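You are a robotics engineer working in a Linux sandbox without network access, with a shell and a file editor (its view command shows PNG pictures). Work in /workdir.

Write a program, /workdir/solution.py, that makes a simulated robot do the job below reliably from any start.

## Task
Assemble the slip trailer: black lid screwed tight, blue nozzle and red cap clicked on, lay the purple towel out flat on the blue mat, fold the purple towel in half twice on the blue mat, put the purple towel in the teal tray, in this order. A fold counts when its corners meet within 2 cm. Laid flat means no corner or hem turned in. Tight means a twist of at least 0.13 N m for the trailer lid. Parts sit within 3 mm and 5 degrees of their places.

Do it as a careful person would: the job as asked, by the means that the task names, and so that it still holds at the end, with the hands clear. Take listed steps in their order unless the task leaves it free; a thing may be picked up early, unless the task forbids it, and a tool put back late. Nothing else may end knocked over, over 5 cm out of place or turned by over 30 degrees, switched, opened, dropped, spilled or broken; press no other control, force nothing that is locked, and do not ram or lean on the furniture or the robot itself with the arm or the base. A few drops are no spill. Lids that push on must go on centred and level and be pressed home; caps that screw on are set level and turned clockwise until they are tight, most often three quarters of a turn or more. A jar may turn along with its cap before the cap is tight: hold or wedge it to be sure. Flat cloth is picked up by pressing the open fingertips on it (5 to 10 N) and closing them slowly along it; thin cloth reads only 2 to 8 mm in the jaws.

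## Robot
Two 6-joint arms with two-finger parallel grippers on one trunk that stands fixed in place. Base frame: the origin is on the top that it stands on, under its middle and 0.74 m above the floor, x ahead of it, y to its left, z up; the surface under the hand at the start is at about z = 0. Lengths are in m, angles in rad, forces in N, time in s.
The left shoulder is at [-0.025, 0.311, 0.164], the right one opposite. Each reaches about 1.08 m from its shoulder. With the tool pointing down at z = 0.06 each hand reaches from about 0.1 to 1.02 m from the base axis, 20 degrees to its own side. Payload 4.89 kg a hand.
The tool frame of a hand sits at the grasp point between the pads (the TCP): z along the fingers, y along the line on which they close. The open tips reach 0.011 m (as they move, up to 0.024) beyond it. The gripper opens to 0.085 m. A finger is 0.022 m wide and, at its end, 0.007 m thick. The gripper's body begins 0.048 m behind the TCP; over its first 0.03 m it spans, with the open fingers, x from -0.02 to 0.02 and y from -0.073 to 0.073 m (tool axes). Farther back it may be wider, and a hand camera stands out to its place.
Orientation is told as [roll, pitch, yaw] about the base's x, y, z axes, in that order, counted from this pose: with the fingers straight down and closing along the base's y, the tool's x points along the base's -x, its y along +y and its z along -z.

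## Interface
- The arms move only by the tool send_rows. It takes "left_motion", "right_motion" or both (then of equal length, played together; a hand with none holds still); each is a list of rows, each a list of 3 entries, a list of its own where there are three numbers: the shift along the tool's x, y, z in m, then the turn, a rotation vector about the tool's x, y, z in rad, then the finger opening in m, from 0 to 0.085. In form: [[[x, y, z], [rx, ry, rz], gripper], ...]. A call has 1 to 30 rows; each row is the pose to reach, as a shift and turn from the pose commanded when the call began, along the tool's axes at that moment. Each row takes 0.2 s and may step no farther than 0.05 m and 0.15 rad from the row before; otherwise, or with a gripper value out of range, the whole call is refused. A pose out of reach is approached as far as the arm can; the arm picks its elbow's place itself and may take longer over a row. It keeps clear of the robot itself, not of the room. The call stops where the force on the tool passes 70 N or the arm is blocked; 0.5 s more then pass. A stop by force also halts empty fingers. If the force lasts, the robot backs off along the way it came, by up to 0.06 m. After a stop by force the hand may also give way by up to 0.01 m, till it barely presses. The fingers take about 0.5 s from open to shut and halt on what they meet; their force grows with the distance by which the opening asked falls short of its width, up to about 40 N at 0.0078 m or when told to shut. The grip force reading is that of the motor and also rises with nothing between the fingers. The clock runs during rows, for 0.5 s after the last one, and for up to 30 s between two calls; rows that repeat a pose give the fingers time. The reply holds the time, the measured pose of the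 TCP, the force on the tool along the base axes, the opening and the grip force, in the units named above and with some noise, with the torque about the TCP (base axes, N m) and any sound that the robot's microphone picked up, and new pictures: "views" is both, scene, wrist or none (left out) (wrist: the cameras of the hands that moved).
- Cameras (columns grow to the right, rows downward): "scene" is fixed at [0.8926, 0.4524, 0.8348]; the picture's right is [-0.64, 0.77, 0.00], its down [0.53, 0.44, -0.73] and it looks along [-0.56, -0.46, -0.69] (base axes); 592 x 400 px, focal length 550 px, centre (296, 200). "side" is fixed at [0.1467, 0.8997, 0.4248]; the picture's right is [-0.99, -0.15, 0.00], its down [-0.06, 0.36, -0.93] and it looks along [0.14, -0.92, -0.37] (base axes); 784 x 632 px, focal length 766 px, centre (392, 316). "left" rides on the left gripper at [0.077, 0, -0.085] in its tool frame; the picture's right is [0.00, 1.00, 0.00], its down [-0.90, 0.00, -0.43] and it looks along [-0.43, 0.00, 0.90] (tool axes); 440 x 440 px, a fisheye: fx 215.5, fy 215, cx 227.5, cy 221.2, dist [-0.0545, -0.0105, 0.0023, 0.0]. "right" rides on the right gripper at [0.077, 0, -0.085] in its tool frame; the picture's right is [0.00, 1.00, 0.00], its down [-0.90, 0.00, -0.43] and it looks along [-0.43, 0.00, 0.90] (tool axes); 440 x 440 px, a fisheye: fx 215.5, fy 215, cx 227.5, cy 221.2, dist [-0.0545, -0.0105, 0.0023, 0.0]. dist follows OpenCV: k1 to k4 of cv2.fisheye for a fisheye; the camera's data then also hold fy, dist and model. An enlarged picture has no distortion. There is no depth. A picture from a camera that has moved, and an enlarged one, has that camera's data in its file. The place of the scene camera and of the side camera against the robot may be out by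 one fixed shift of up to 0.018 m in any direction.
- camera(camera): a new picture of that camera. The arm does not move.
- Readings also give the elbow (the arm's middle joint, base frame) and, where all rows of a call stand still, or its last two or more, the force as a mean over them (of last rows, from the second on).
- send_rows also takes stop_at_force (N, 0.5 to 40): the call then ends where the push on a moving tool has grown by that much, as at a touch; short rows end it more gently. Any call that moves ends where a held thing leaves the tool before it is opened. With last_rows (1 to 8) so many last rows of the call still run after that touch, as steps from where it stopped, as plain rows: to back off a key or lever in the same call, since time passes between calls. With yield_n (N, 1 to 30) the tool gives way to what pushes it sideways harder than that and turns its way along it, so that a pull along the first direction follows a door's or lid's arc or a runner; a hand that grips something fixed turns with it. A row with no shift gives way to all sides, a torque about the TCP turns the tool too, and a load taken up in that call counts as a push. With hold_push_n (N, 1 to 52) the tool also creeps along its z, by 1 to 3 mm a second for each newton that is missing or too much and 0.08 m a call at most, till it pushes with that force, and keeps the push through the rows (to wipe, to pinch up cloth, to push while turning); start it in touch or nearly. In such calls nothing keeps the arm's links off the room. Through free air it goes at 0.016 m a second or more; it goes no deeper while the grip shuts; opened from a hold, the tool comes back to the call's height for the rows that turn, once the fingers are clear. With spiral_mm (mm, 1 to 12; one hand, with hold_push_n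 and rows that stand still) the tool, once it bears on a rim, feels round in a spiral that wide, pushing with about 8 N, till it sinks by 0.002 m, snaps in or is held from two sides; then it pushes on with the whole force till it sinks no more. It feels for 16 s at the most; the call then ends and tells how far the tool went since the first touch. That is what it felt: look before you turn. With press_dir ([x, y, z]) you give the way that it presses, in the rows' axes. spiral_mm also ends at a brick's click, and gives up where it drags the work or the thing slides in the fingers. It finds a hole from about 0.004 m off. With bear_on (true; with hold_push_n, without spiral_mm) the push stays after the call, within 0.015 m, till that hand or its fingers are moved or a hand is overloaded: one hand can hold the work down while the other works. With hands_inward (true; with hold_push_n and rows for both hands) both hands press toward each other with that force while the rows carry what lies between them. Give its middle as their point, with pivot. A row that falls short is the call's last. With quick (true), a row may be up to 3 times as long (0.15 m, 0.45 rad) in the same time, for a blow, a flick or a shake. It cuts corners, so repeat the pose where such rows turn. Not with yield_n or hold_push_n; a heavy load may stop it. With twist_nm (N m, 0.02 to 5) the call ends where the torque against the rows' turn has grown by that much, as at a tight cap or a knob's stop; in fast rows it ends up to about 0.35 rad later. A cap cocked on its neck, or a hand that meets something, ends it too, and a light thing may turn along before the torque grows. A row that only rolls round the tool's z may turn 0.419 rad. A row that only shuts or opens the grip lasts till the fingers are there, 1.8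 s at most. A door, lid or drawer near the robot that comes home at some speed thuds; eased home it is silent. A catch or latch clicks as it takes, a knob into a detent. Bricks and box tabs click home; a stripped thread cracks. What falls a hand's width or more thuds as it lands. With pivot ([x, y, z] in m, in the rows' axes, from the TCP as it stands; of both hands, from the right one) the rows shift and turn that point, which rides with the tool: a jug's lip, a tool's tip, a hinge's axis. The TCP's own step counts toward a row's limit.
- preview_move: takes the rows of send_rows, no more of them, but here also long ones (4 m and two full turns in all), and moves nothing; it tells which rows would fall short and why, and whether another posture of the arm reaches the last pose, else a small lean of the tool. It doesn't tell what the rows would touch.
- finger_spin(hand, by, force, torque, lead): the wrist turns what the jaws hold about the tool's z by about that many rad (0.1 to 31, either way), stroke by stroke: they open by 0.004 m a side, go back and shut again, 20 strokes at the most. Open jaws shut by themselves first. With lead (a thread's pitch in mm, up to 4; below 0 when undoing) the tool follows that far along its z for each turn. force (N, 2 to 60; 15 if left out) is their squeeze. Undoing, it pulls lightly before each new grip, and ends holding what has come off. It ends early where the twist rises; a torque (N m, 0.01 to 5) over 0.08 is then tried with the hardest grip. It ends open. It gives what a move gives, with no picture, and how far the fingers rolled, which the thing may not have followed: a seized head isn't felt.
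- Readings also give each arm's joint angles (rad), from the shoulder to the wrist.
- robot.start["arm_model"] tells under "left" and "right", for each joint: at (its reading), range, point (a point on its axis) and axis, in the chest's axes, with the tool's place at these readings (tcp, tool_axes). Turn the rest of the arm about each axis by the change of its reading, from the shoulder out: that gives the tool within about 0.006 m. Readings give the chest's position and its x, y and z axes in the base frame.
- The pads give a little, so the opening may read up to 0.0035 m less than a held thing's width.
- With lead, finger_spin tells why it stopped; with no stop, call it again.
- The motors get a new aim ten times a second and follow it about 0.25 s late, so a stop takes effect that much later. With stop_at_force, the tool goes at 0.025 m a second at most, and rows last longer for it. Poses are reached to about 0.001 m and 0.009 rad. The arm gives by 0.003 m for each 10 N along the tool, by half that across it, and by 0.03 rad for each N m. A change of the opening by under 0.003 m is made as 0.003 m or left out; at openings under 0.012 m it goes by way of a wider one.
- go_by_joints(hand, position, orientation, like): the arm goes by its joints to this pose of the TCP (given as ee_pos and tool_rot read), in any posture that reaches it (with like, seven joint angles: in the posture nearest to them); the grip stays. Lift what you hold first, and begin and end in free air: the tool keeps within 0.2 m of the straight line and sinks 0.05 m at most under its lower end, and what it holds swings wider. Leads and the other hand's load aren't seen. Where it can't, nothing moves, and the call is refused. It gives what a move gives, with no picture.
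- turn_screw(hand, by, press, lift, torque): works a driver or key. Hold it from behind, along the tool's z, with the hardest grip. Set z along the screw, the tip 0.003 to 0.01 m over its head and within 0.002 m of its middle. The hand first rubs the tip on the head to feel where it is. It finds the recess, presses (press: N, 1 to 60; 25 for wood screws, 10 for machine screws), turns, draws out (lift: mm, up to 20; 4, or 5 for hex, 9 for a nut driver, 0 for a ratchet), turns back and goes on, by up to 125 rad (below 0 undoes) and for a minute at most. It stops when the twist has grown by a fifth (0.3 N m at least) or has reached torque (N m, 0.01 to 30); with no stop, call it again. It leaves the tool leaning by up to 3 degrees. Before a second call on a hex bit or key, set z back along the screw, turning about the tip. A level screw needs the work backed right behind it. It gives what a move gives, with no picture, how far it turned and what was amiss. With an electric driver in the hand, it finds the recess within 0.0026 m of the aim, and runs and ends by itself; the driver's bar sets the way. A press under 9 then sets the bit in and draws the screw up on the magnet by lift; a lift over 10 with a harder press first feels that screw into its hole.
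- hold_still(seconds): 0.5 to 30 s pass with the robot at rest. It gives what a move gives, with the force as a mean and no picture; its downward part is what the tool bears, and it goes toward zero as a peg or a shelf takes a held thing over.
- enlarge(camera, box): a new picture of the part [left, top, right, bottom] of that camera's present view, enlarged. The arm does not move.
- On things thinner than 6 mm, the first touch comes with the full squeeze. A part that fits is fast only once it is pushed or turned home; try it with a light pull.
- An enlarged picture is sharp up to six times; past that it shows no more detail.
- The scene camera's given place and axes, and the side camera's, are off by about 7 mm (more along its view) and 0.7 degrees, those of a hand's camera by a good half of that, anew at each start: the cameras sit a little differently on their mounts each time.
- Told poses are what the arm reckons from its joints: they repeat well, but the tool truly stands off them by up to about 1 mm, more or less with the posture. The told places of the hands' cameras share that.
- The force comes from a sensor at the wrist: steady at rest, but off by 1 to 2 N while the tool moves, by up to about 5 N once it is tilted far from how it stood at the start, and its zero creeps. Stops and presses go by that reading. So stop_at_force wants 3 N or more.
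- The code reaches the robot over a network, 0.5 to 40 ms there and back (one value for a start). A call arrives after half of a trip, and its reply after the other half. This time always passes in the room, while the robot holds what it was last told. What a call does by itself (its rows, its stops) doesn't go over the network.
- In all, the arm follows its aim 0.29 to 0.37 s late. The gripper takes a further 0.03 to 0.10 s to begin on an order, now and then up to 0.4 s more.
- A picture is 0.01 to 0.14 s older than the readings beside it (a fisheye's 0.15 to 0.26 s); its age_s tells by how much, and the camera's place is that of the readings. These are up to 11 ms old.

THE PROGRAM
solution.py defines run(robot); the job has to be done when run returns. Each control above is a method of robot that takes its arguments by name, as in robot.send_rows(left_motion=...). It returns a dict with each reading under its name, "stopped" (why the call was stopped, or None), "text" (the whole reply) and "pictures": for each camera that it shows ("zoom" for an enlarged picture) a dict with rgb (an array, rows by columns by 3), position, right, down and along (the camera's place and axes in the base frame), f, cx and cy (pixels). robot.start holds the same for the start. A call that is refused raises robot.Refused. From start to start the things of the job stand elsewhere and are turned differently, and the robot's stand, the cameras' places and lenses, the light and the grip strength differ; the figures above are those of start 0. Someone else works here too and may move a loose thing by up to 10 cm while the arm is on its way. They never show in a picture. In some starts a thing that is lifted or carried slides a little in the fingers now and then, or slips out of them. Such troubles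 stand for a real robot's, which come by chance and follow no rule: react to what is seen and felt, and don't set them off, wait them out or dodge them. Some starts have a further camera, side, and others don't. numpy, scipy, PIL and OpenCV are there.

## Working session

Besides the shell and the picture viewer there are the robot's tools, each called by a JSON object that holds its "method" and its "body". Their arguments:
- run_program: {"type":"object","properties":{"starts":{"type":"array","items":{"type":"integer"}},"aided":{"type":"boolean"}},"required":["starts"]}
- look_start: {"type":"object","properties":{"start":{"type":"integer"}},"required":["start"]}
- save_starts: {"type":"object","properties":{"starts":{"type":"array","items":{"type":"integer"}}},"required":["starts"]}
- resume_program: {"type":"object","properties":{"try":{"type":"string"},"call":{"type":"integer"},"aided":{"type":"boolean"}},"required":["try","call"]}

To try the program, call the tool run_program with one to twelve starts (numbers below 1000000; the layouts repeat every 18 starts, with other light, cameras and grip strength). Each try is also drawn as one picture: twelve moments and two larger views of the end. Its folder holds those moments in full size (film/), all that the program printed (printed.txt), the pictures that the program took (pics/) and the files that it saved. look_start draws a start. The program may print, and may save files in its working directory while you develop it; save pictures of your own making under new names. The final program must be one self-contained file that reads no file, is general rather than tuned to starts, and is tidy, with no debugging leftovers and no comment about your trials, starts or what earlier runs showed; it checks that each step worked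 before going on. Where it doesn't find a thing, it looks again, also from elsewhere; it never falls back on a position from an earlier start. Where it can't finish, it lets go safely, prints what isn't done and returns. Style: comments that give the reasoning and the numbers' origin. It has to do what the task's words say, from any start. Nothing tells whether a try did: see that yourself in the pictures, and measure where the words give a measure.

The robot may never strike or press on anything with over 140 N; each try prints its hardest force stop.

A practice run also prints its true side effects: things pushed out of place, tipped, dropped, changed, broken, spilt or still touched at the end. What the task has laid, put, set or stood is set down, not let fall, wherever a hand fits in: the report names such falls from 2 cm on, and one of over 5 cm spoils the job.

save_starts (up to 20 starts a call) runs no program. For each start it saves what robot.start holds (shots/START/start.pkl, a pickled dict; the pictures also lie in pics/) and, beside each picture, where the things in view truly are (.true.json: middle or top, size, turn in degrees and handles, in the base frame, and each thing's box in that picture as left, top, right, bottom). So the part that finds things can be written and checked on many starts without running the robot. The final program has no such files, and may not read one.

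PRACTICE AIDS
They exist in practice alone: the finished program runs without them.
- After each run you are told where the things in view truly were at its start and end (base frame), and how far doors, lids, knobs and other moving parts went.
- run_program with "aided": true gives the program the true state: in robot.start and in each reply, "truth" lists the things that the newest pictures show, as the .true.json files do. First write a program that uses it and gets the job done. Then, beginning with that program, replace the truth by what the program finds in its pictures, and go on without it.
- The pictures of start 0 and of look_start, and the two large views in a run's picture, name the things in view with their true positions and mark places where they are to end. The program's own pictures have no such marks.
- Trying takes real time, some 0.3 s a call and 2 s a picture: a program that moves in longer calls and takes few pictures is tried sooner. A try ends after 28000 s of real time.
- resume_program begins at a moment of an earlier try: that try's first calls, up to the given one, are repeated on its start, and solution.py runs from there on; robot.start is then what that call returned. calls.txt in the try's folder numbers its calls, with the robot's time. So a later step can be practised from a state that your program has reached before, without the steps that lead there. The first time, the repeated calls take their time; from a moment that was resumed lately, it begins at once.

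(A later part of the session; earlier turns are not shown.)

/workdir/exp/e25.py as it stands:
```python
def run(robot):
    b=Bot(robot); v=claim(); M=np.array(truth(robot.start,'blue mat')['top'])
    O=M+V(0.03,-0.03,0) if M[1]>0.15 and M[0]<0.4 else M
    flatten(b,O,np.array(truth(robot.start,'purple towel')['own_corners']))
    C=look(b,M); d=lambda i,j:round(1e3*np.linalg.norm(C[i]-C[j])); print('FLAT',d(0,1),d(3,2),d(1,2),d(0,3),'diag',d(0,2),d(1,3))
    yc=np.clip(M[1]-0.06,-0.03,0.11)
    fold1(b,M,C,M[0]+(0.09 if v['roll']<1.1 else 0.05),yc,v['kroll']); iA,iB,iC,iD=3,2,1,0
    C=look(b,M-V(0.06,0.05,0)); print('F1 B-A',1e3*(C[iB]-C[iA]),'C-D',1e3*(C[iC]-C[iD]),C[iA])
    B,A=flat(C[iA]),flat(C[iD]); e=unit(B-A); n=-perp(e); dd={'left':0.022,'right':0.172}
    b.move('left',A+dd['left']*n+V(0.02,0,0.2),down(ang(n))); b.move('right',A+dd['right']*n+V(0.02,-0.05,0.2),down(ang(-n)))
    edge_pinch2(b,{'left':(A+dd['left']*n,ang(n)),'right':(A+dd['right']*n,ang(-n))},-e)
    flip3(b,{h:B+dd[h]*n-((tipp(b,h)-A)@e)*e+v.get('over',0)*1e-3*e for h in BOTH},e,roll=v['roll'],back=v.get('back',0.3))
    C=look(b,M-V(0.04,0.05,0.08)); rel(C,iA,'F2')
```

View /workdir/v/m.png

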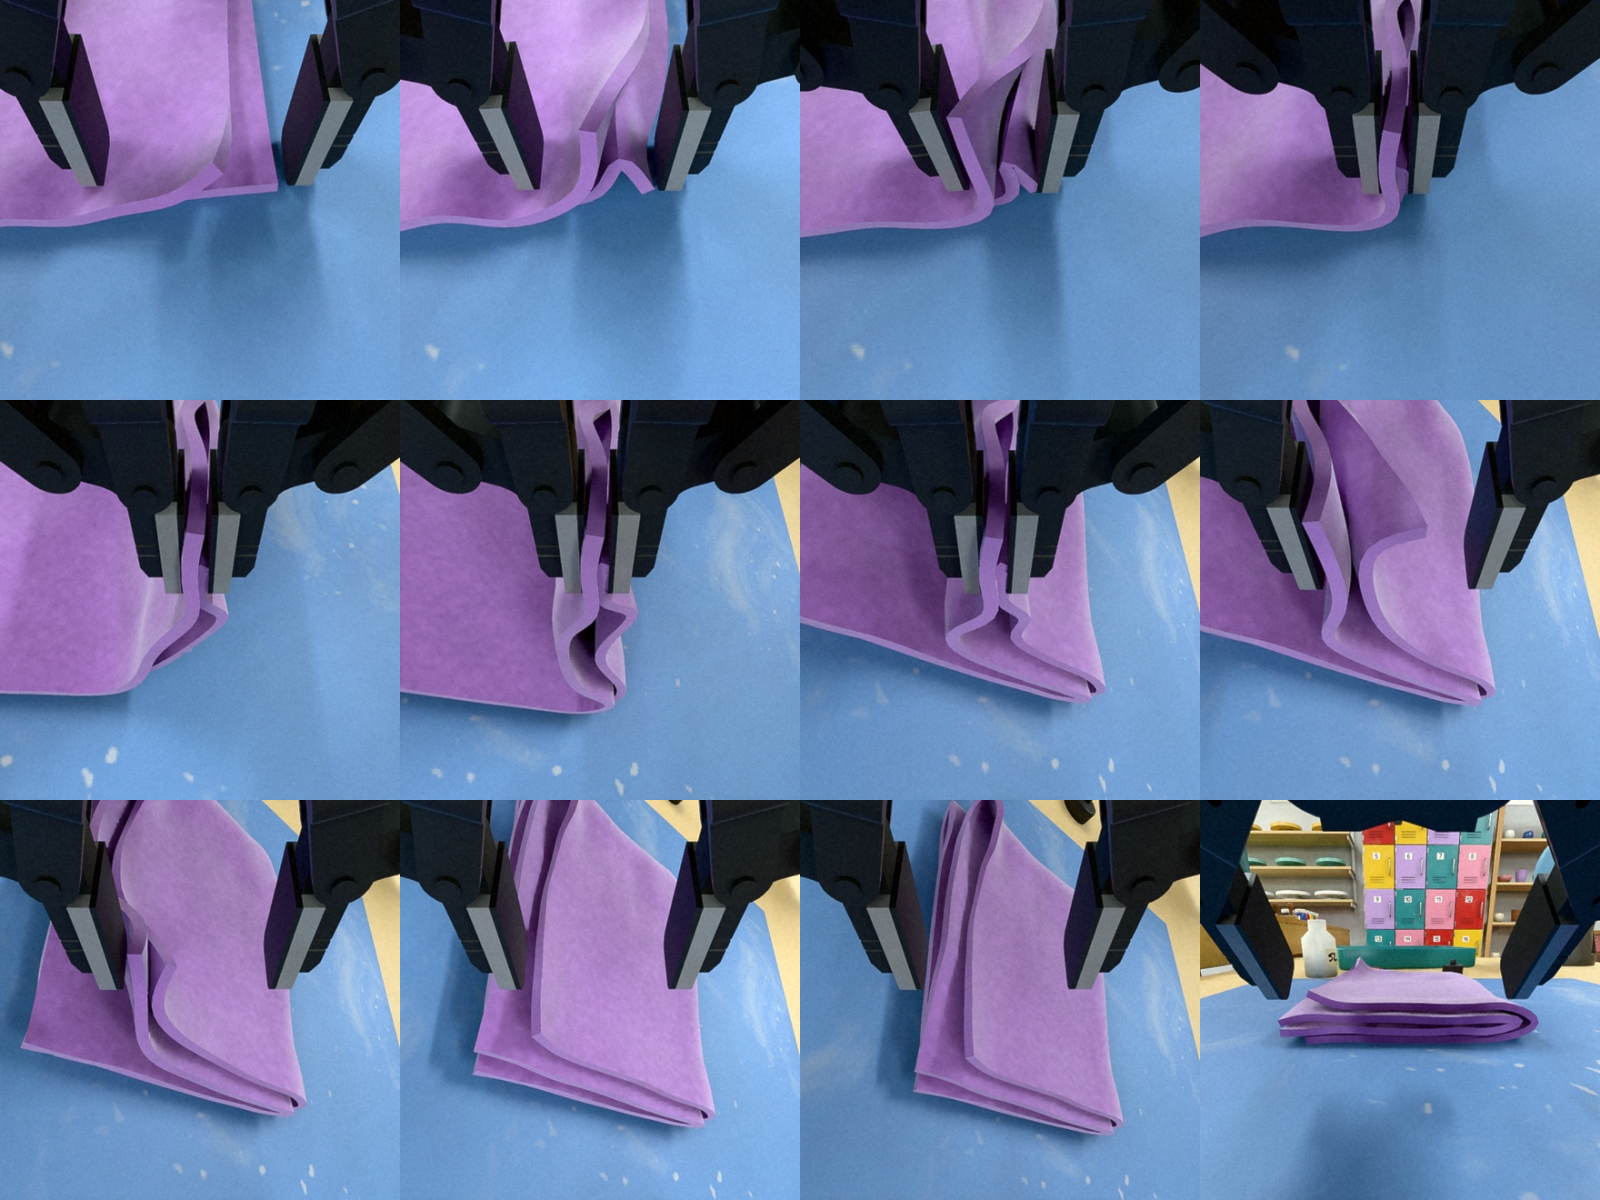

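```bash
cd /workdir && ls runs | tr '\n' ' ' | cut -c1-1500; echo; for r in 016_start0 023_start0 024_start0 025_start0; do echo == $r; cut -c1-260 runs/$r/printed.txt 2>/dev/null | head -12; done; for d in runs/028_*; do echo == $d; cut -c1-250 $d/printed.txt | head -7; done
```

```text
002_start2 003_start2 004_start2 005_start2 006_start2 007_start2 008_start2 009_start2 010_start2 011_start2 012_start0 012_start11 012_start3 012_start9 013_start0 014_start0 015_start0 016_start0 017_start0 018_start0 019_start0 020_start0 021_start0 022_start0 023_start0 024_start0 025_start0 026_start0 027_start0 028_start0 028_start11 028_start18 028_start2 028_start3 028_start9 029_start0 029_start13 029_start15 029_start4 029_start6 029_start8 030_start0 030_start11 030_start18 030_start2 030_start3 030_start9 031_start11 032_start11 033_start11 034_start11 035_start11 036_start11 037_start11 038_start11 039_start11 040_start0 040_start15 040_start19 040_start21 040_start29 040_start32 040_start4 040_start6 041_start0 041_start14 041_start2 042_start13 042_start14 042_start15 042_start2 042_start22 042_start27 042_start34 042_start5 043_start13 043_start15 043_start17 043_start26 043_start5 043_start6 044_start11 044_start12 044_start13 044_start15 044_start6 044_start8 045_start11 045_start12 045_start13 045_start15 045_start6 045_start8 046_start8 047_start8 048_start0 048_start1 048_start10 048_start12 048_start13 048_start2 048_start3 048_start4 048_start7 048_start9 049_start10 050_start0 050_start10 050_start12 050_start13 050_start2 050_start3 050_start7 050_start9 051_start2 052_start2 

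== 016_start0
TOWEL [[[0.388, -0.095, 0.003], [0.36, 0.301, 0.003], [0.625, 0.319, 0.009], [0.653, -0.064, 0.01]], 0.97, 0.012]
pinch left 0.0041 [0.4944 0.296  0.0267]
pinch right 0.0041 [ 0.5209 -0.0656  0.0275]
TOWEL [[[0.388, -0.073, 0.03], [0.387, 0.32, 0.037], [0.402, 0.326, 0.035], [0.423, -0.064, 0.034]], 0.14, 0.169]
TOWEL [[[0.448, -0.075, 0.008], [0.45, 0.319, 0.01], [0.457, 0.326, 0.003], [0.459, -0.071, 0.003]], 0.5, 0.027]
TOWEL [[[0.438, -0.069, 0.007], [0.441, 0.316, 0.01], [0.448, 0.323, 0.003], [0.449, -0.066, 0.003]], 0.52, 0.033]
pinch left 0.0092 [0.5064 0.1258 0.0296]
TOWEL [[[0.43, 0.086, 0.058], [0.442, 0.153, 0.054], [0.439, 0.146, 0.042], [0.436, 0.129, 0.048]], 0.09, 0.248]
TOWEL [[[0.423, 0.142, 0.003], [0.454, 0.182, 0.017], [0.452, 0.19, 0.007], [0.447, 0.176, 0.007]], 0.26, 0.04]
== 023_start0
left 0.02 0.056 -0.006 0.09 10 1 gap 0.0076 0.0059 z 0.0286 was [0.441 0.316 0.01  0.448 0.323 0.003] lifted [0.446 0.27  0.095 0.455 0.269 0.075]
right 0.02 0.056 -0.006 0.09 10 1 gap 0.0092 0.0081 z 0.0308 was [ 0.438 -0.069  0.007  0.449 -0.066  0.003] lifted [ 0.438 -0.019  0.071  0.447 -0.016  0.061]
left 0.02 0.056 -0.006 0.0 10 1 gap 0.0081 0.0067 z 0.0321 was [0.429 0.305 0.007 0.439 0.308 0.003] lifted [0.431 0.253 0.071 0.442 0.255 0.061]
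right 0.02 0.056 0.004 0.0 10 1 gap 0.0089 0.0084 z 0.0307 was [ 0.44  -0.08   0.009  0.44  -0.081  0.003] lifted [ 0.435 -0.02   0.061  0.442 -0.02   0.042]
left 0.02 0.056 0.004 0.0 20 1 gap 0.0084 0.0084 z 0.029 was [0.425 0.304 0.008 0.433 0.307 0.003] lifted [0.429 0.252 0.051 0.43  0.243 0.053]
right 0.02 0.044 -0.006 0.12 10 1 gap 0.0084 0.0081 z 0.029 was [ 0.434 -0.071  0.007  0.439 -0.076  0.003] lifted [ 0.439 -0.035  0.091  0.447 -0.036  0.066]
left 0.02 0.056 -0.006 0.15 10 1 gap 0.0084 0.0084 z 0.0275 was [0.419 0.285 0.009 0.424 0.29  0.003] lifted [0.425 0.237 0.071 0.428 0.235 0.063]
right 0.035 0.056 0.004 0.0 10 0 gap 0.01 0.0092 z 0.0303 was [ 0.437 -0.079  0.015  0.44  -0.079  0.003] lifted [ 0.438 -0.051  0.068  0.439 -0.039  0.049]
left 0.02 0.07 -0.006 0.08 10 1 gap 0.0092 0.0092 z 0.0283 was [0.415 0.273 0.012 0.421 0.287 0.003] lifted [0.434 0.221 0.104 0.426 0.219 0.066]
right 0.02 0.044 -0.006 0.12 10 1 gap 0.0084 0.0081 z 0.0289 was [ 0.431 -0.095  0.008  0.434 -0.098  0.003] lifted [ 0.431 -0.061  0.075  0.431 -0.058  0.058]
== 024_start0
TOWEL [[[0.438, -0.069, 0.007], [0.441, 0.316, 0.01], [0.448, 0.323, 0.003], [0.449, -0.066, 0.003]], 0.52, 0.033]
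0.0084
TOWEL [[[0.442, 0.288, 0.045], [0.441, 0.316, 0.01], [0.448, 0.323, 0.003], [0.449, 0.277, 0.036]], 0.25, 0.062]
TOWEL [[[0.438, 0.335, 0.012], [0.441, 0.315, 0.007], [0.448, 0.323, 0.003], [0.442, 0.311, 0.029]], 0.26, 0.044]
SPREAD xy 24.3 3d 29.7
0.0143
TOWEL [[[0.449, 0.232, 0.215], [0.442, 0.226, 0.221], [0.449, 0.224, 0.205], [0.448, 0.19, 0.278]], 0.09, 0.278]
SPREAD xy 42.0 3d 80.5
TOWEL [[[0.559, -0.333, 0.02], [0.55, -0.325, 0.025], [0.557, -0.332, 0.015], [0.528, -0.34, 0.08]], 0.19, 0.08]
SPREAD xy 31.8 3d 71.6
TOWEL [[[0.583, -0.322, 0.011], [0.568, -0.324, 0.018], [0.573, -0.336, 0.011], [0.565, -0.314, 0.056]], 0.22, 0.063]
SPREAD xy 23.4 3d 50.7
== 025_start0
left 0.045 0.06 10 gap 0.0097 F 9.6 in: topA,topB,botB,botA [21. 23. 22. 20.] slip 2 left [8. 5. 5. 8.]
left 0.045 0.08 20 gap 0.0105 F 20.9 in: topA,topB,botB,botA [28. 34. 31. 26.] slip 5 left [-4. -0. -2. -4.]
left 0.045 0.06 20 gap 0.0105 F 19.3 in: topA,topB,botB,botA [20. 25. 24. 19.] slip 2 left [ 3. 13. 12.  3.]
left 0.045 0.08 10 gap 0.0105 F 10.0 in: topA,topB,botB,botA [32. 29. 25. 31.] slip 5 left [-2. -1. -4. -1.]
left 0.02 0.08 20 gap 0.0135 F 20.2 in: topA,topB,botB,botA [35. 26. 24. 32.] slip 5 left [ 3. 23. 21.  2.]
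left 0.09 0.08 20 gap 0.0105 F 20.0 in: topA,topB,botB,botA [18. 25. 17. 20.] slip 6 left [ -6.  -8. -15.  -5.]
Traceback (most recent call last):
  File "solution.py", line 222, in run
== runs/028_start0
VARIANT {'opt': 'A', 'kroll': 1.2, 'dd': 25}
hem r 0.0043; FLAT 394 383 267 252 diag 470 464 [0.003 0.005 0.007 0.006]
pinch l 0.0041; pinch r 0.0041; F1 B-A [6. 6. 9.] C-D [-39.  12.   0.]
gap 0.0084
F2 ref 2 [0.4   0.299 0.003] others [(0, -32, 4, 0), (1, 6, 6, 7), (3, -2, -4, 29)] xy 38.1 3d 42.5
== runs/028_start11
VARIANT {'opt': 'B', 'kroll': 0.8, 'dd': 55}
hem r 0.0044; FLAT 397 386 267 266 diag 480 468 [0.003 0.003 0.008 0.008]
pinch l 0.0041; pinch r 0.0044; F1 B-A [-4.  8.  9.] C-D [-8.  9.  3.]
gap 0.0112
F2 ref 3 [0.382 0.25  0.003] others [(0, 3, -2, 19), (1, -2, 11, 14), (2, -4, 8, 8)] xy 13.9 3d 19.3
== runs/028_start18
VARIANT {'opt': 'A', 'kroll': 1.2, 'dd': 50, 'relay': 0}
hem r 0.004; FLAT 398 386 267 269 diag 482 467 [0.003 0.009 0.006 0.007]
pinch l 0.004; pinch r 0.004; F1 B-A [ 4. -5. 13.] C-D [ 2. -4.  5.]
gap 0.008
RELAY B-A [-6.  6. 12.] A moved [-2. -7.  0.]
F2 ref 2 [0.395 0.294 0.003] others [(0, -18, 7, 13), (1, -7, 6, 7), (3, -22, -17, 24)] xy 27.8 3d 36.7
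== runs/028_start2
VARIANT {'opt': 'A', 'kroll': 0, 'dd': 50, 'relay': 0}
hem r 0.004; FLAT 396 385 266 263 diag 475 468 [0.004 0.013 0.006 0.008]
pinch l 0.004; pinch r 0.004; F1 B-A [-5. -7. 19.] C-D [-7. -3.  9.]
gap 0.0081
RELAY B-A [ 5. 12. 17.] A moved [-19.  12.   0.]
F2 ref 2 [0.386 0.319 0.003] others [(0, -13, 46, 0), (1, 2, 13, 1), (3, -15, 29, 18)] xy 47.8 3d 47.8
== runs/028_start3
VARIANT {'opt': 'B', 'kroll': 1.2, 'dd': 90, 'relay': 0.7}
hem r 0.0064; FLAT 398 384 269 269 diag 481 468 [0.003 0.003 0.006 0.007]
pinch l 0.0044; pinch r 0.0048; F1 B-A [ 7. 14.  7.] C-D [-5. 14.  6.]
gap 0.0085
RELAY B-A [-4. 19.  2.] A moved [ 1. -4.  0.]
F2 ref 3 [0.382 0.25  0.003] others [(0, 7, -62, 40), (1, 45, 10, 12), (2, -4, 20, 2)] xy 82.7 3d 91.0
== runs/028_start9
VARIANT {'opt': 'B', 'kroll': 1.2, 'dd': 75}
hem r 0.004; FLAT 398 381 267 265 diag 477 466 [0.003 0.003 0.004 0.007]
pinch l 0.0043; pinch r 0.0048; F1 B-A [ 6. 14.  6.] C-D [-6. 15.  6.]
gap 0.0076
F2 ref 3 [0.376 0.245 0.003] others [(0, 11, 3, 22), (1, 27, 9, 14), (2, 5, 15, 6)] xy 28.5 3d 31.7
```

```bash
cd /workdir && for d in runs/029_* runs/030_*; do echo -n "${d#runs/} "; grep -E "VARIANT|F1|F2" $d/printed.txt | sed -e 's/pinch[^F]*F1/F1/' -e 's/ref.*others//' | tr '\n' ' ' | cut -c1-250; echo; done; grep -n "def flip" -A28 exp/e25.py | head -50
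```

```text
029_start0 VARIANT {'kroll': 0.8, 'roll': 1.05} F1 B-A [7. 2. 8.] C-D [8. 6. 8.] [0.506 0.141 0.003] edge [0.0084, 0.0081]; F2  [(0, -3, -1, 24), (1, 13, 0, 12), (2, 8, 2, 6)] xy 16.0 3d 24.2 

029_start13 VARIANT {'kroll': 0.7, 'roll': 1.2} F1 B-A [10.  3.  6.] C-D [10.  6. 14.] [0.417 0.041 0.003] edge [0.0085, 0.0131]; F2  [(0, -3, -2, 26), (1, 14, 3, 10), (2, 11, 4, 5)] xy 17.7 3d 26.2 

029_start15 VARIANT {'kroll': 0.9, 'roll': 1.05} F1 B-A [14. -3.  6.] C-D [12.  6.  5.] [0.453 0.191 0.003] edge [0.0081, 0.0135]; F2  [(0, -3, 1, 22), (1, 11, 2, 13), (2, 14, -2, 6)] xy 17.3 3d 23.5 

029_start4 VARIANT {'kroll': 0.8, 'roll': 0.85} F1 B-A [9. 2. 7.] C-D [10.  6.  6.] [0.452 0.096 0.003] edge [0.0084, 0.0129]; F2  [(0, -2, -1, 25), (1, 14, 2, 12), (2, 9, 3, 6)] xy 16.3 3d 25.1 

029_start6 VARIANT {'kroll': 0.8, 'roll': 0.6, 'back': 0} F1 B-A [14.  2.  5.] C-D [11.  6.  6.] [0.502 0.05  0.003] edge [0.0083, 0.0133]; F2  [(0, 0, -1, 25), (1, 16, 2, 11), (2, 14, 2, 5)] xy 16.3 3d 25.0 

029_start8 VARIANT {'kroll': 0.9, 'roll': 0.85, 'back': 0} F1 B-A [10.  3.  6.] C-D [9. 8. 7.] [0.502 0.191 0.003] edge [0.0084, 0.0087]; F2  [(0, 9, -6, 26), (1, 25, 8, 6), (2, 9, 3, 4)] xy 26.2 3d 29.2 

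030_start0 VARIANT {'kroll': 0.8, 'flip': {'roll': 0.7, 'back': 0.1, 'zland': 0.028}, 'carry': {'side': 0.09}} F1 B-A [ 6. -1.  7.] C-D [10. -3. 18.] [0.514 0.145 0.003] F2  [(0, -4, -2, 22), (1, 13, -3, 10), (2, 6, 0, 6)] xy 17.0 3d 22.4 

030_start11 VARIANT {'kroll': 0.8, 'flip': {'roll': 0.7, 'back': 0.1, 'g': 0.045}, 'carry': {'roll': 0.5}} F1 B-A [12.  0.  6.] C-D [13.  5.  6.] [0.512 0.143 0.003] F2  [(0, -3, -2, 23), (1, 12, 1, 15), (2, 11, 0, 7)] xy 15.3 3d 23.3 

030_start18 VARIANT {'kroll': 0.8, 'flip': {'roll': 0.45, 'back': 0, 'rise': 0.45}, 'carry': {'inset': 0.05, 'g': 0.07, 'side': 0.08, 'run': 0.1}} F1 B-A [11.  3.  6.] C-D [11.  8.  7.] [0.513 0.146 0.003] F2  [(0, -1, -2, 26), (1, 15, 3, 11), (2, 11, 3, 6)] xy 

030_start2 VARIANT {'kroll': 0.8, 'over': 3, 'flip': {'roll': 0.7, 'back': 0.1, 'rise': 0.33}, 'carry': {'inset': 0.034, 'g': 0.05}} F1 B-A [7. 4. 8.] C-D [ 8. 10.  5.] [0.515 0.145 0.003] F2  [(0, 8, -2, 21), (1, 21, 10, 11), (2, 7, 4, 5)] xy 23.3 3d 25.7 

030_start3 VARIANT {'kroll': 0.8, 'flip': {'roll': 0.7, 'back': 0.1, 'zland': 0.05, 'up': 0.02}, 'carry': {'side': 0.05}} F1 B-A [12. -3.  7.] C-D [11.  8.  6.] [0.514 0.143 0.003] F2  [(0, 1, -2, 23), (1, 15, 2, 12), (2, 12, -2, 6)] xy 15.1 3d 23.1 

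030_start9 VARIANT {'kroll': 0.8, 'flip': {'roll': 0.7, 'back': 0.1, 'tug': 0.01}, 'carry': {}} F1 B-A [10.  0.  6.] C-D [8. 4. 9.] [0.514 0.145 0.003] F2  [(0, -3, -2, 26), (1, 14, -1, 11), (2, 10, 0, 5)] xy 17.0 3d 26.2 
```

```bash
cd /workdir && grep -n "def " exp/common.py | tr '\n' ' '; echo; awk '/^def (edge_pinch|flip2|fold1|klay|fold2)/{p=1;print;next} /^def /{p=0} p' exp/common.py | cut -c1-260; grep -c "" exp/e25.py exp/e26.py; cat exp/e26.py | cut -c1-260 | head -40
```

```text
1:def look(b,M): 4:def mid(b, spots, g=0.04, push=10, ztouch=0.04, zup=0.12): 10:def spread(C): 12:def lay(b,hs,d,run,z1,roll,T=None,brush=0.3): 15:def slide_off(b,hs,d): 17:def edge_pinch(b,h,c,n,yaw,g,inset,roll,push,keep=1.0): 24:def flip(b,h,goal,e,roll=1.2,rise=0.40): 27:    def f(s): 36:def claim(): 43:def cq(b,cam='scene'): 45:def rel(C,k=None,tag=''): 50:def tipp(b,h): return b.p(h)+b.R(h)[:,2]*TIP 51:def smooth(x): x=min(1,max(0,x)); return x*x*(3-2*x) 52:def lay2(b,hs,d,run,z1,roll0,roll1=0.0,T=5.6,brush=0.3,keep=0.6): 55:    def at(p,R0,a): R=rv(ax*a)@R0; return p-R[:,2]*TIP,R 58:def flatten(b,M,C,W=0.18): 79:def look(b,M): 82:def flip2(b,h,goal,e,roll=1.2,rise=0.40,s0=0.0,start=None): 86:    def f(s): 95:def edge_pinch2(b,spots,n,g=0.056,inset=-0.006,roll=0.12,push=10): 103:def flip3(b,goals,e,roll=1.2,rise=0.40,zland=0.038,back=0.3,out=0.07,g=0.03,tug=0,up=0.03): 107:        def f(s,p0=p0,R0=R0,r0=r0,L=L,goal=goal): 110:        def w(s,R0=R0,goal=goal): 120:def fold1(b,M,C,xfar,yc,kroll): 131:def carry(b,C,e,T,u,inset=0.04,side=0.07,g=0.06,roll=0.0,push=10,run=0.11,zland=0.028): 144:def zs(b,P,w,cam='scene'): 
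def edge_pinch(b,h,c,n,yaw,g,inset,roll,push,keep=1.0):
    """c point on hem, n outward; roll>0 lowers the outer finger; keep=1: inner finger stays"""
    R=rv(np.cross(UP,n)*roll)@down(yaw); m=flat(c)-n*(inset+g/2)
    P=lambda z:m+UP*z-R[:,2]*tip(g)
    b.path({h:[(V(*b.p(h)[:2],max(0.1,b.p(h)[2])),None,g),(P(0.07),R,g),(P(0.022),None,None)]})
    b.move(h,P(-0.01),R,stop_at_force=3,step=0.01)
    b.rel({h:[(-keep*n*(g-max(x,0.008))/2,x) for x in (g,g,*np.arange(g-0.007,0.0119,-0.007),0,0)]},hold_push_n=push)
def flip2(b,h,goal,e,roll=1.2,rise=0.40,s0=0.0,start=None):
    """goal: fingertip place; the arc runs from start (on the mat) and is joined at s0"""
    p0=flat(tipp(b,h)) if start is None else start; R0=b.R(h); ax=np.cross(UP,e); L=np.linalg.norm(goal-p0)
    r0=math.asin(-R0[:,2]@e); R0=rv(-ax*r0)@R0
    def f(s):
        R=rv(ax*(r0+(roll-r0)*max(0,(s-s0)/(1-s0))))@R0
        return p0+(goal-p0)*(1-math.cos(np.pi*s))/2+V(0,0,0.006+0.032*s+rise*L*math.sin(np.pi*s))-R[:,2]*TIP,R
    if s0: ease(b,{h:f(s0)})
    sweep(b,{h:lambda s:f(s0+(1-s0)*s)},6*(1-s0)+s0*2)
    p=b.p(h)
    b.move(h,p+0.006*UP,None,0.03,hold=1)
    b.move(h,p+0.07*e+0.03*UP,step=0.01)
    b.move(h,b.p(h)+V(0,0,0.1))
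def edge_pinch2(b,spots,n,g=0.056,inset=-0.006,roll=0.12,push=10):
    """spots: hand -> (point on hem, yaw); n outward"""
    Rs={h:rv(np.cross(UP,n)*roll)@down(y) for h,(c,y) in spots.items()}
    P=lambda h,z:flat(spots[h][0])-n*(inset+g/2)+UP*z-Rs[h][:,2]*tip(g)
    b.path({h:[(P(h,0.12),Rs[h],g),(P(h,0.026),None,None)] for h in spots})
    for h in spots: b.move(h,P(h,-0.01),Rs[h],stop_at_force=3,step=0.01)
    b.rel({h:[(-n*(g-max(x,0.008))/2,x) for x in (g,g,*np.arange(g-0.007,0.0119,-0.007),0,0)] for h in spots},hold_push_n=push)
    print('edge',[b.last[h+'_finger_gap'] for h in spots],end='; ')
def fold1(b,M,C,xfar,yc,kroll):
    near,far=flat(C[0]+C[1])/2,flat(C[2]+C[3])/2; e=unit(far-near); W=np.linalg.norm(far-near)/2-0.014
    b.path({'left':[(near+V(0.014,0,0.25),down(ang(e)),0.04)],'right':[(far+V(0,-0.25,0.25),down(ang(e)),0.04)]})
    b.move('right',far+V(-0.014,0,0.25))
    mid(b,{'right':(far-0.014*e,ang(e)),"left":(near+0.014*e,ang(e))})
    ease(b,{h:(flat(b.p(h))+0.235*UP,None) for h in BOTH})
    c=V(xfar-0.133,yc+0.16,0.225)
    ease(b,{'right':(c+V(W,0,0),down()),'left':(c-V(W,0,0),down())})
    lay2(b,BOTH,V(0,-1,0),0.26,0.011,kroll)
    release(b,BOTH)

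exp/e25.py:13
exp/e26.py:15
def run(robot):
    b=Bot(robot); v=claim(); M=np.array(truth(robot.start,'blue mat')['top'])
    O=M+V(0.03,-0.03,0) if M[1]>0.15 and M[0]<0.4 else M
    flatten(b,O,np.array(truth(robot.start,'purple towel')['own_corners']))
    C=look(b,M); d=lambda i,j:round(1e3*np.linalg.norm(C[i]-C[j])); print('FLAT',d(0,1),d(3,2),d(1,2),d(0,3),'diag',d(0,2),d(1,3))
    yc=np.clip(M[1]-0.06,-0.03,0.11)
    fold1(b,M,C,M[0]+0.10,yc,v['kroll']); iA,iB,iC,iD=3,2,1,0
    C=look(b,M-V(0.06,0.05,0)); print('F1 B-A',1e3*(C[iB]-C[iA]),'C-D',1e3*(C[iC]-C[iD]),C[iA])
    B,A=flat(C[iA]),flat(C[iD]); e=unit(B-A); n=-perp(e); dd={'left':0.022,'right':0.172}
    b.move('left',A+dd['left']*n+V(0.02,0,0.2),down(ang(n))); b.move('right',A+dd['right']*n+V(0.02,-0.05,0.2),down(ang(-n)))
    edge_pinch2(b,{'left':(A+dd['left']*n,ang(n)),'right':(A+dd['right']*n,ang(-n))},-e)
    flip3(b,{h:B+dd[h]*n-((tipp(b,h)-A)@e)*e+v.get('over',0)*1e-3*e for h in BOTH},e,**v['flip'])
    C=look(b,M-V(0.04,0.05,0.08)); rel(C,iA,'F2')
    t=[x for x in robot.start['truth'] if x['name']=='teal tray' and 'top' in x][0]; y=math.radians(t['yaw']+90)
    carry(b,C,e,flat(t['top']),V(math.cos(y),math.sin(y),0),**v['carry'])
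```

```bash
cd /workdir && ls && wc -l fin/*.py && cat fin/h_cloth.py
```

```text
__pycache__
b.sh
exp
fin
last.sh
layouts.py
lg.sh
lib.py
mont.py
off.py
pics
q.sh
runs
shots
solution.py
src
start0
sum.sh
topmap.py
v
  108 fin/a_geometry.py
  212 fin/b_arms.py
  187 fin/c_views.py
  137 fin/d_shapes.py
   52 fin/dev.py
  190 fin/e_table.py
  249 fin/f_parts.py
  267 fin/g_trailer.py
  176 fin/h_cloth.py
  164 fin/i_towel.py
   29 fin/y_survey.py
 1771 total
# ---------------------------------------------------------------------------------------------
# Seeing and holding the towel
# ---------------------------------------------------------------------------------------------

TOWEL_LENGTH, TOWEL_WIDTH, LAYER = 0.397, 0.266, 0.006  # measured in pictures of it lying flat
DIAGONAL = math.hypot(TOWEL_LENGTH, TOWEL_WIDTH)
CLOTH_PUSH = 10  # N; with less the pads slide over a corner instead of gathering it
TIPS = fingertip(0.008)


class Outline:
    """The towel's outline, as points in order."""

    def __init__(self, points):
        self.points = flat(points)
        moments = cv2.moments(points[:, :2].astype(np.float32))
        self.area = moments["m00"]
        self.centre = vec(moments["m10"], moments["m01"], 0) / self.area

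    def tip(self, score):
        """The point that scores highest, and the direction in which the cloth points there."""
        tip = self.points[np.argmax(score)]
        # The two hems that leave a corner, followed for 35 mm.
        ring = np.roll(self.points, -np.argmax(score), axis=0) - tip
        ring = ring[norm(ring) > 0.035]
        return tip, -unit(unit(ring[0]) + unit(ring[-1]))

    def farthest_from(self, point):
        return self.tip(norm(self.points - flat(point)))

    def corners(self):
        """Near right, near left, far left, far right: where lines through the four sides meet."""
        box = Rectangle.around(self.points)
        ahead = toward((box.yaw + math.pi / 4) % (math.pi / 2) - math.pi / 4)
        lines = []
        for outward in (-left_of(ahead), -ahead, left_of(ahead), ahead):
            out, along = ((self.points - box.centre) @ axis for axis in (outward, left_of(outward)))
            side = self.points[(out > 0) & (abs(along) < 0.75 * along.max())]
            dx, dy, x, y = cv2.fitLine(side[:, :2].astype(np.float32) * 1000, cv2.DIST_HUBER, 0, 0.01, 0.001)[:, 0]
            lines.append(np.cross(vec(x / 1000, y / 1000, 1), vec(dx, dy, 0)))
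        crossing = np.cross(lines, np.roll(lines, -1, axis=0))
        return flat(crossing / crossing[:, 2:])

    @property
    def sides(self):
        """The lengths of the near, left, far and right side."""
        return norm(np.roll(self.corners, -1, axis=0) - self.corners)

    @property
    def blunt(self):
        """For each corner, how far the cloth stays short of it."""
        return norm(self.points - self.corners[:, None]).min(axis=1)


def tips_of(pose):
    return pose.p + TIPS * pose.R[:, 2]


def with_tips_at(point, R):
    return Pose(point - TIPS * R[:, 2], R)


class Pinch(namedtuple("Pinch", "outer outward yaw gap roll layers", defaults=(0.04, 0.0, 0))):
    """A way to take cloth. One fingertip comes down at `outer`, the other `gap` further inward; a
    `roll` lowers the outer one. With `layers`, the inner finger stays while the outer one sweeps
    that many hems up to it. Without, both gather a ridge midway."""

    def pose(self, height):
        R = leaning(self.outward, self.roll) @ down(self.yaw)
        middle = flat(self.outer) + self.gap / 2 * self.inward + height * UP
        return Pose(middle - fingertip(self.gap) * R[:, 2], R)

    @property
    def inward(self):
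        return leaning(self.outward, self.roll) @ -self.outward

    def closing(self, pose):
        gaps = (self.gap, self.gap, *np.arange(self.gap - 0.007, 0.0119, -0.007), 0, 0)
        creep = self.inward / 2 if self.layers else 0 * X
        return [(Pose(pose.p + creep * (self.gap - max(gap, 0.004 * self.layers)), pose.R), gap)
                for gap in gaps]


def ridge_at(point, yaw):
    """The pinch that raises a ridge at this point, running along `yaw`."""
    across = left_of(toward(yaw))
    return Pinch(point + 0.02 * across, across, yaw)


class Cloth:
    """Both hands' work with the towel."""

    def __init__(self, table):
        self.table, self.arms, self.eyes = table, table.arms, table.eyes

    def outline(self, view, height=LAYER / 2):
        for pixels in patches(cleaned(is_towel(view), 1), 300):
            outline = Outline(view.on_level(pixels, height))
            if self.table.holds(outline.centre) and outline.area > 0.008:
                return outline
        raise Trouble("the towel is not to be seen")

    def park(self, *hands):
        for hand in hands:
            self.arms.travel(hand, PARKED[hand], OPEN)

    def look(self, hand, point, height, layers=1):
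        """The outline as seen from `height` straight above `point`."""
        self.arms.travel(hand, Pose(flat(point) + height * UP - down() @ CAMERA_PLACE, down()), OPEN)
        return self.outline(self.eyes.wide(hand), LAYER * (layers - 0.5))

    def pinch(self, pinches, top=0.015):
        """Take the cloth, whose upper side lies under `top`."""
        arms = self.arms
        for hand, pinch in pinches.items():
            arms.travel(hand, pinch.pose(0.08 + top), pinch.gap)
        arms.move({hand: pinch.pose(top) for hand, pinch in pinches.items()}, seconds=1.2)
        for hand, pinch in pinches.items():
            arms.settle(hand, pinch.pose(top), 0.001)
            arms.touch(hand, top + 0.01)
        for group in [pinches] if all(pinch.layers for pinch in pinches.values()) else pinches:
            hands = group if group is pinches else [group]
            arms.send({hand: pinches[hand].closing(arms.pose(hand)) for hand in hands}, hold_push_n=CLOTH_PUSH)
        say('PINCH', [(arms.gap(hand), arms.reply[hand + '_finger_force']) for hand in pinches])
        self.check(pinches)

    def check(self, hands):
        """Shut on nothing, the fingers read under 1 mm; on one layer they read 4 mm."""
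        for hand in hands:
            if self.arms.gap(hand) < 0.002:
                raise Trouble(f"the {hand} hand has no hold of the towel")

    def sweep(self, ways, seconds):
        self.arms.follow(ways, seconds=seconds)
        self.check(ways)

    def carry(self, goals, seconds=1.2):
        """At 0.13 m and 0.45 rad a second on average, which hardly sets the towel swinging."""
        starts = {hand: self.arms.pose(hand) for hand in goals}
        for hand, goal in goals.items():
            seconds = max(seconds, norm(goal.p - starts[hand].p) / 0.13,
                          norm(turn_between(starts[hand].R, goal.R)) / 0.45)
        self.sweep({hand: between(starts[hand], goal) for hand, goal in goals.items()}, seconds)

    def to_height(self, hands, height, offset=np.zeros(3), seconds=1.2):
        poses = {hand: self.arms.pose(hand) for hand in hands}
        self.carry({hand: Pose(flat(pose.p) + offset + height * UP, pose.R)
                    for hand, pose in poses.items()}, seconds)

    def lay(self, hands, run, height, roll=0.0, seconds=5.6, brush=0.3):
        """Lay the hanging cloth down behind the hands as they move by `run` and sink to `height`.

        They sink late, so that the free end brushes the table and trails instead of tucking under.
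        A `roll` bends the held end the other way while the free end lands: two layers that bend
        only one way slide 10 mm along each other."""
        starts = {hand: self.arms.pose(hand) for hand in hands}

        def leaned(start, offset, angle):
            return with_tips_at(tips_of(start) + offset, leaning(unit(run), angle) @ start.R)

        def laying(start, s):
            sunk = min(1.0, s / 0.9)
            drop = (tips_of(start)[2] - height) * (brush * sunk + (1 - brush) * sunk**2.2)
            return leaned(start, s * run - drop * UP, roll * (1 - smooth((s - 0.54) / 0.46)))

        if roll:
            self.sweep({hand: lambda s, start=start: leaned(start, 0, s * roll)
                        for hand, start in starts.items()}, roll / 0.4)
        self.sweep({hand: functools.partial(laying, start) for hand, start in starts.items()}, seconds)

    def release(self, hands):
        self.arms.grip(hands, 0.04, 0.04)
        self.arms.shift(hands, 0.15 * UP)
```

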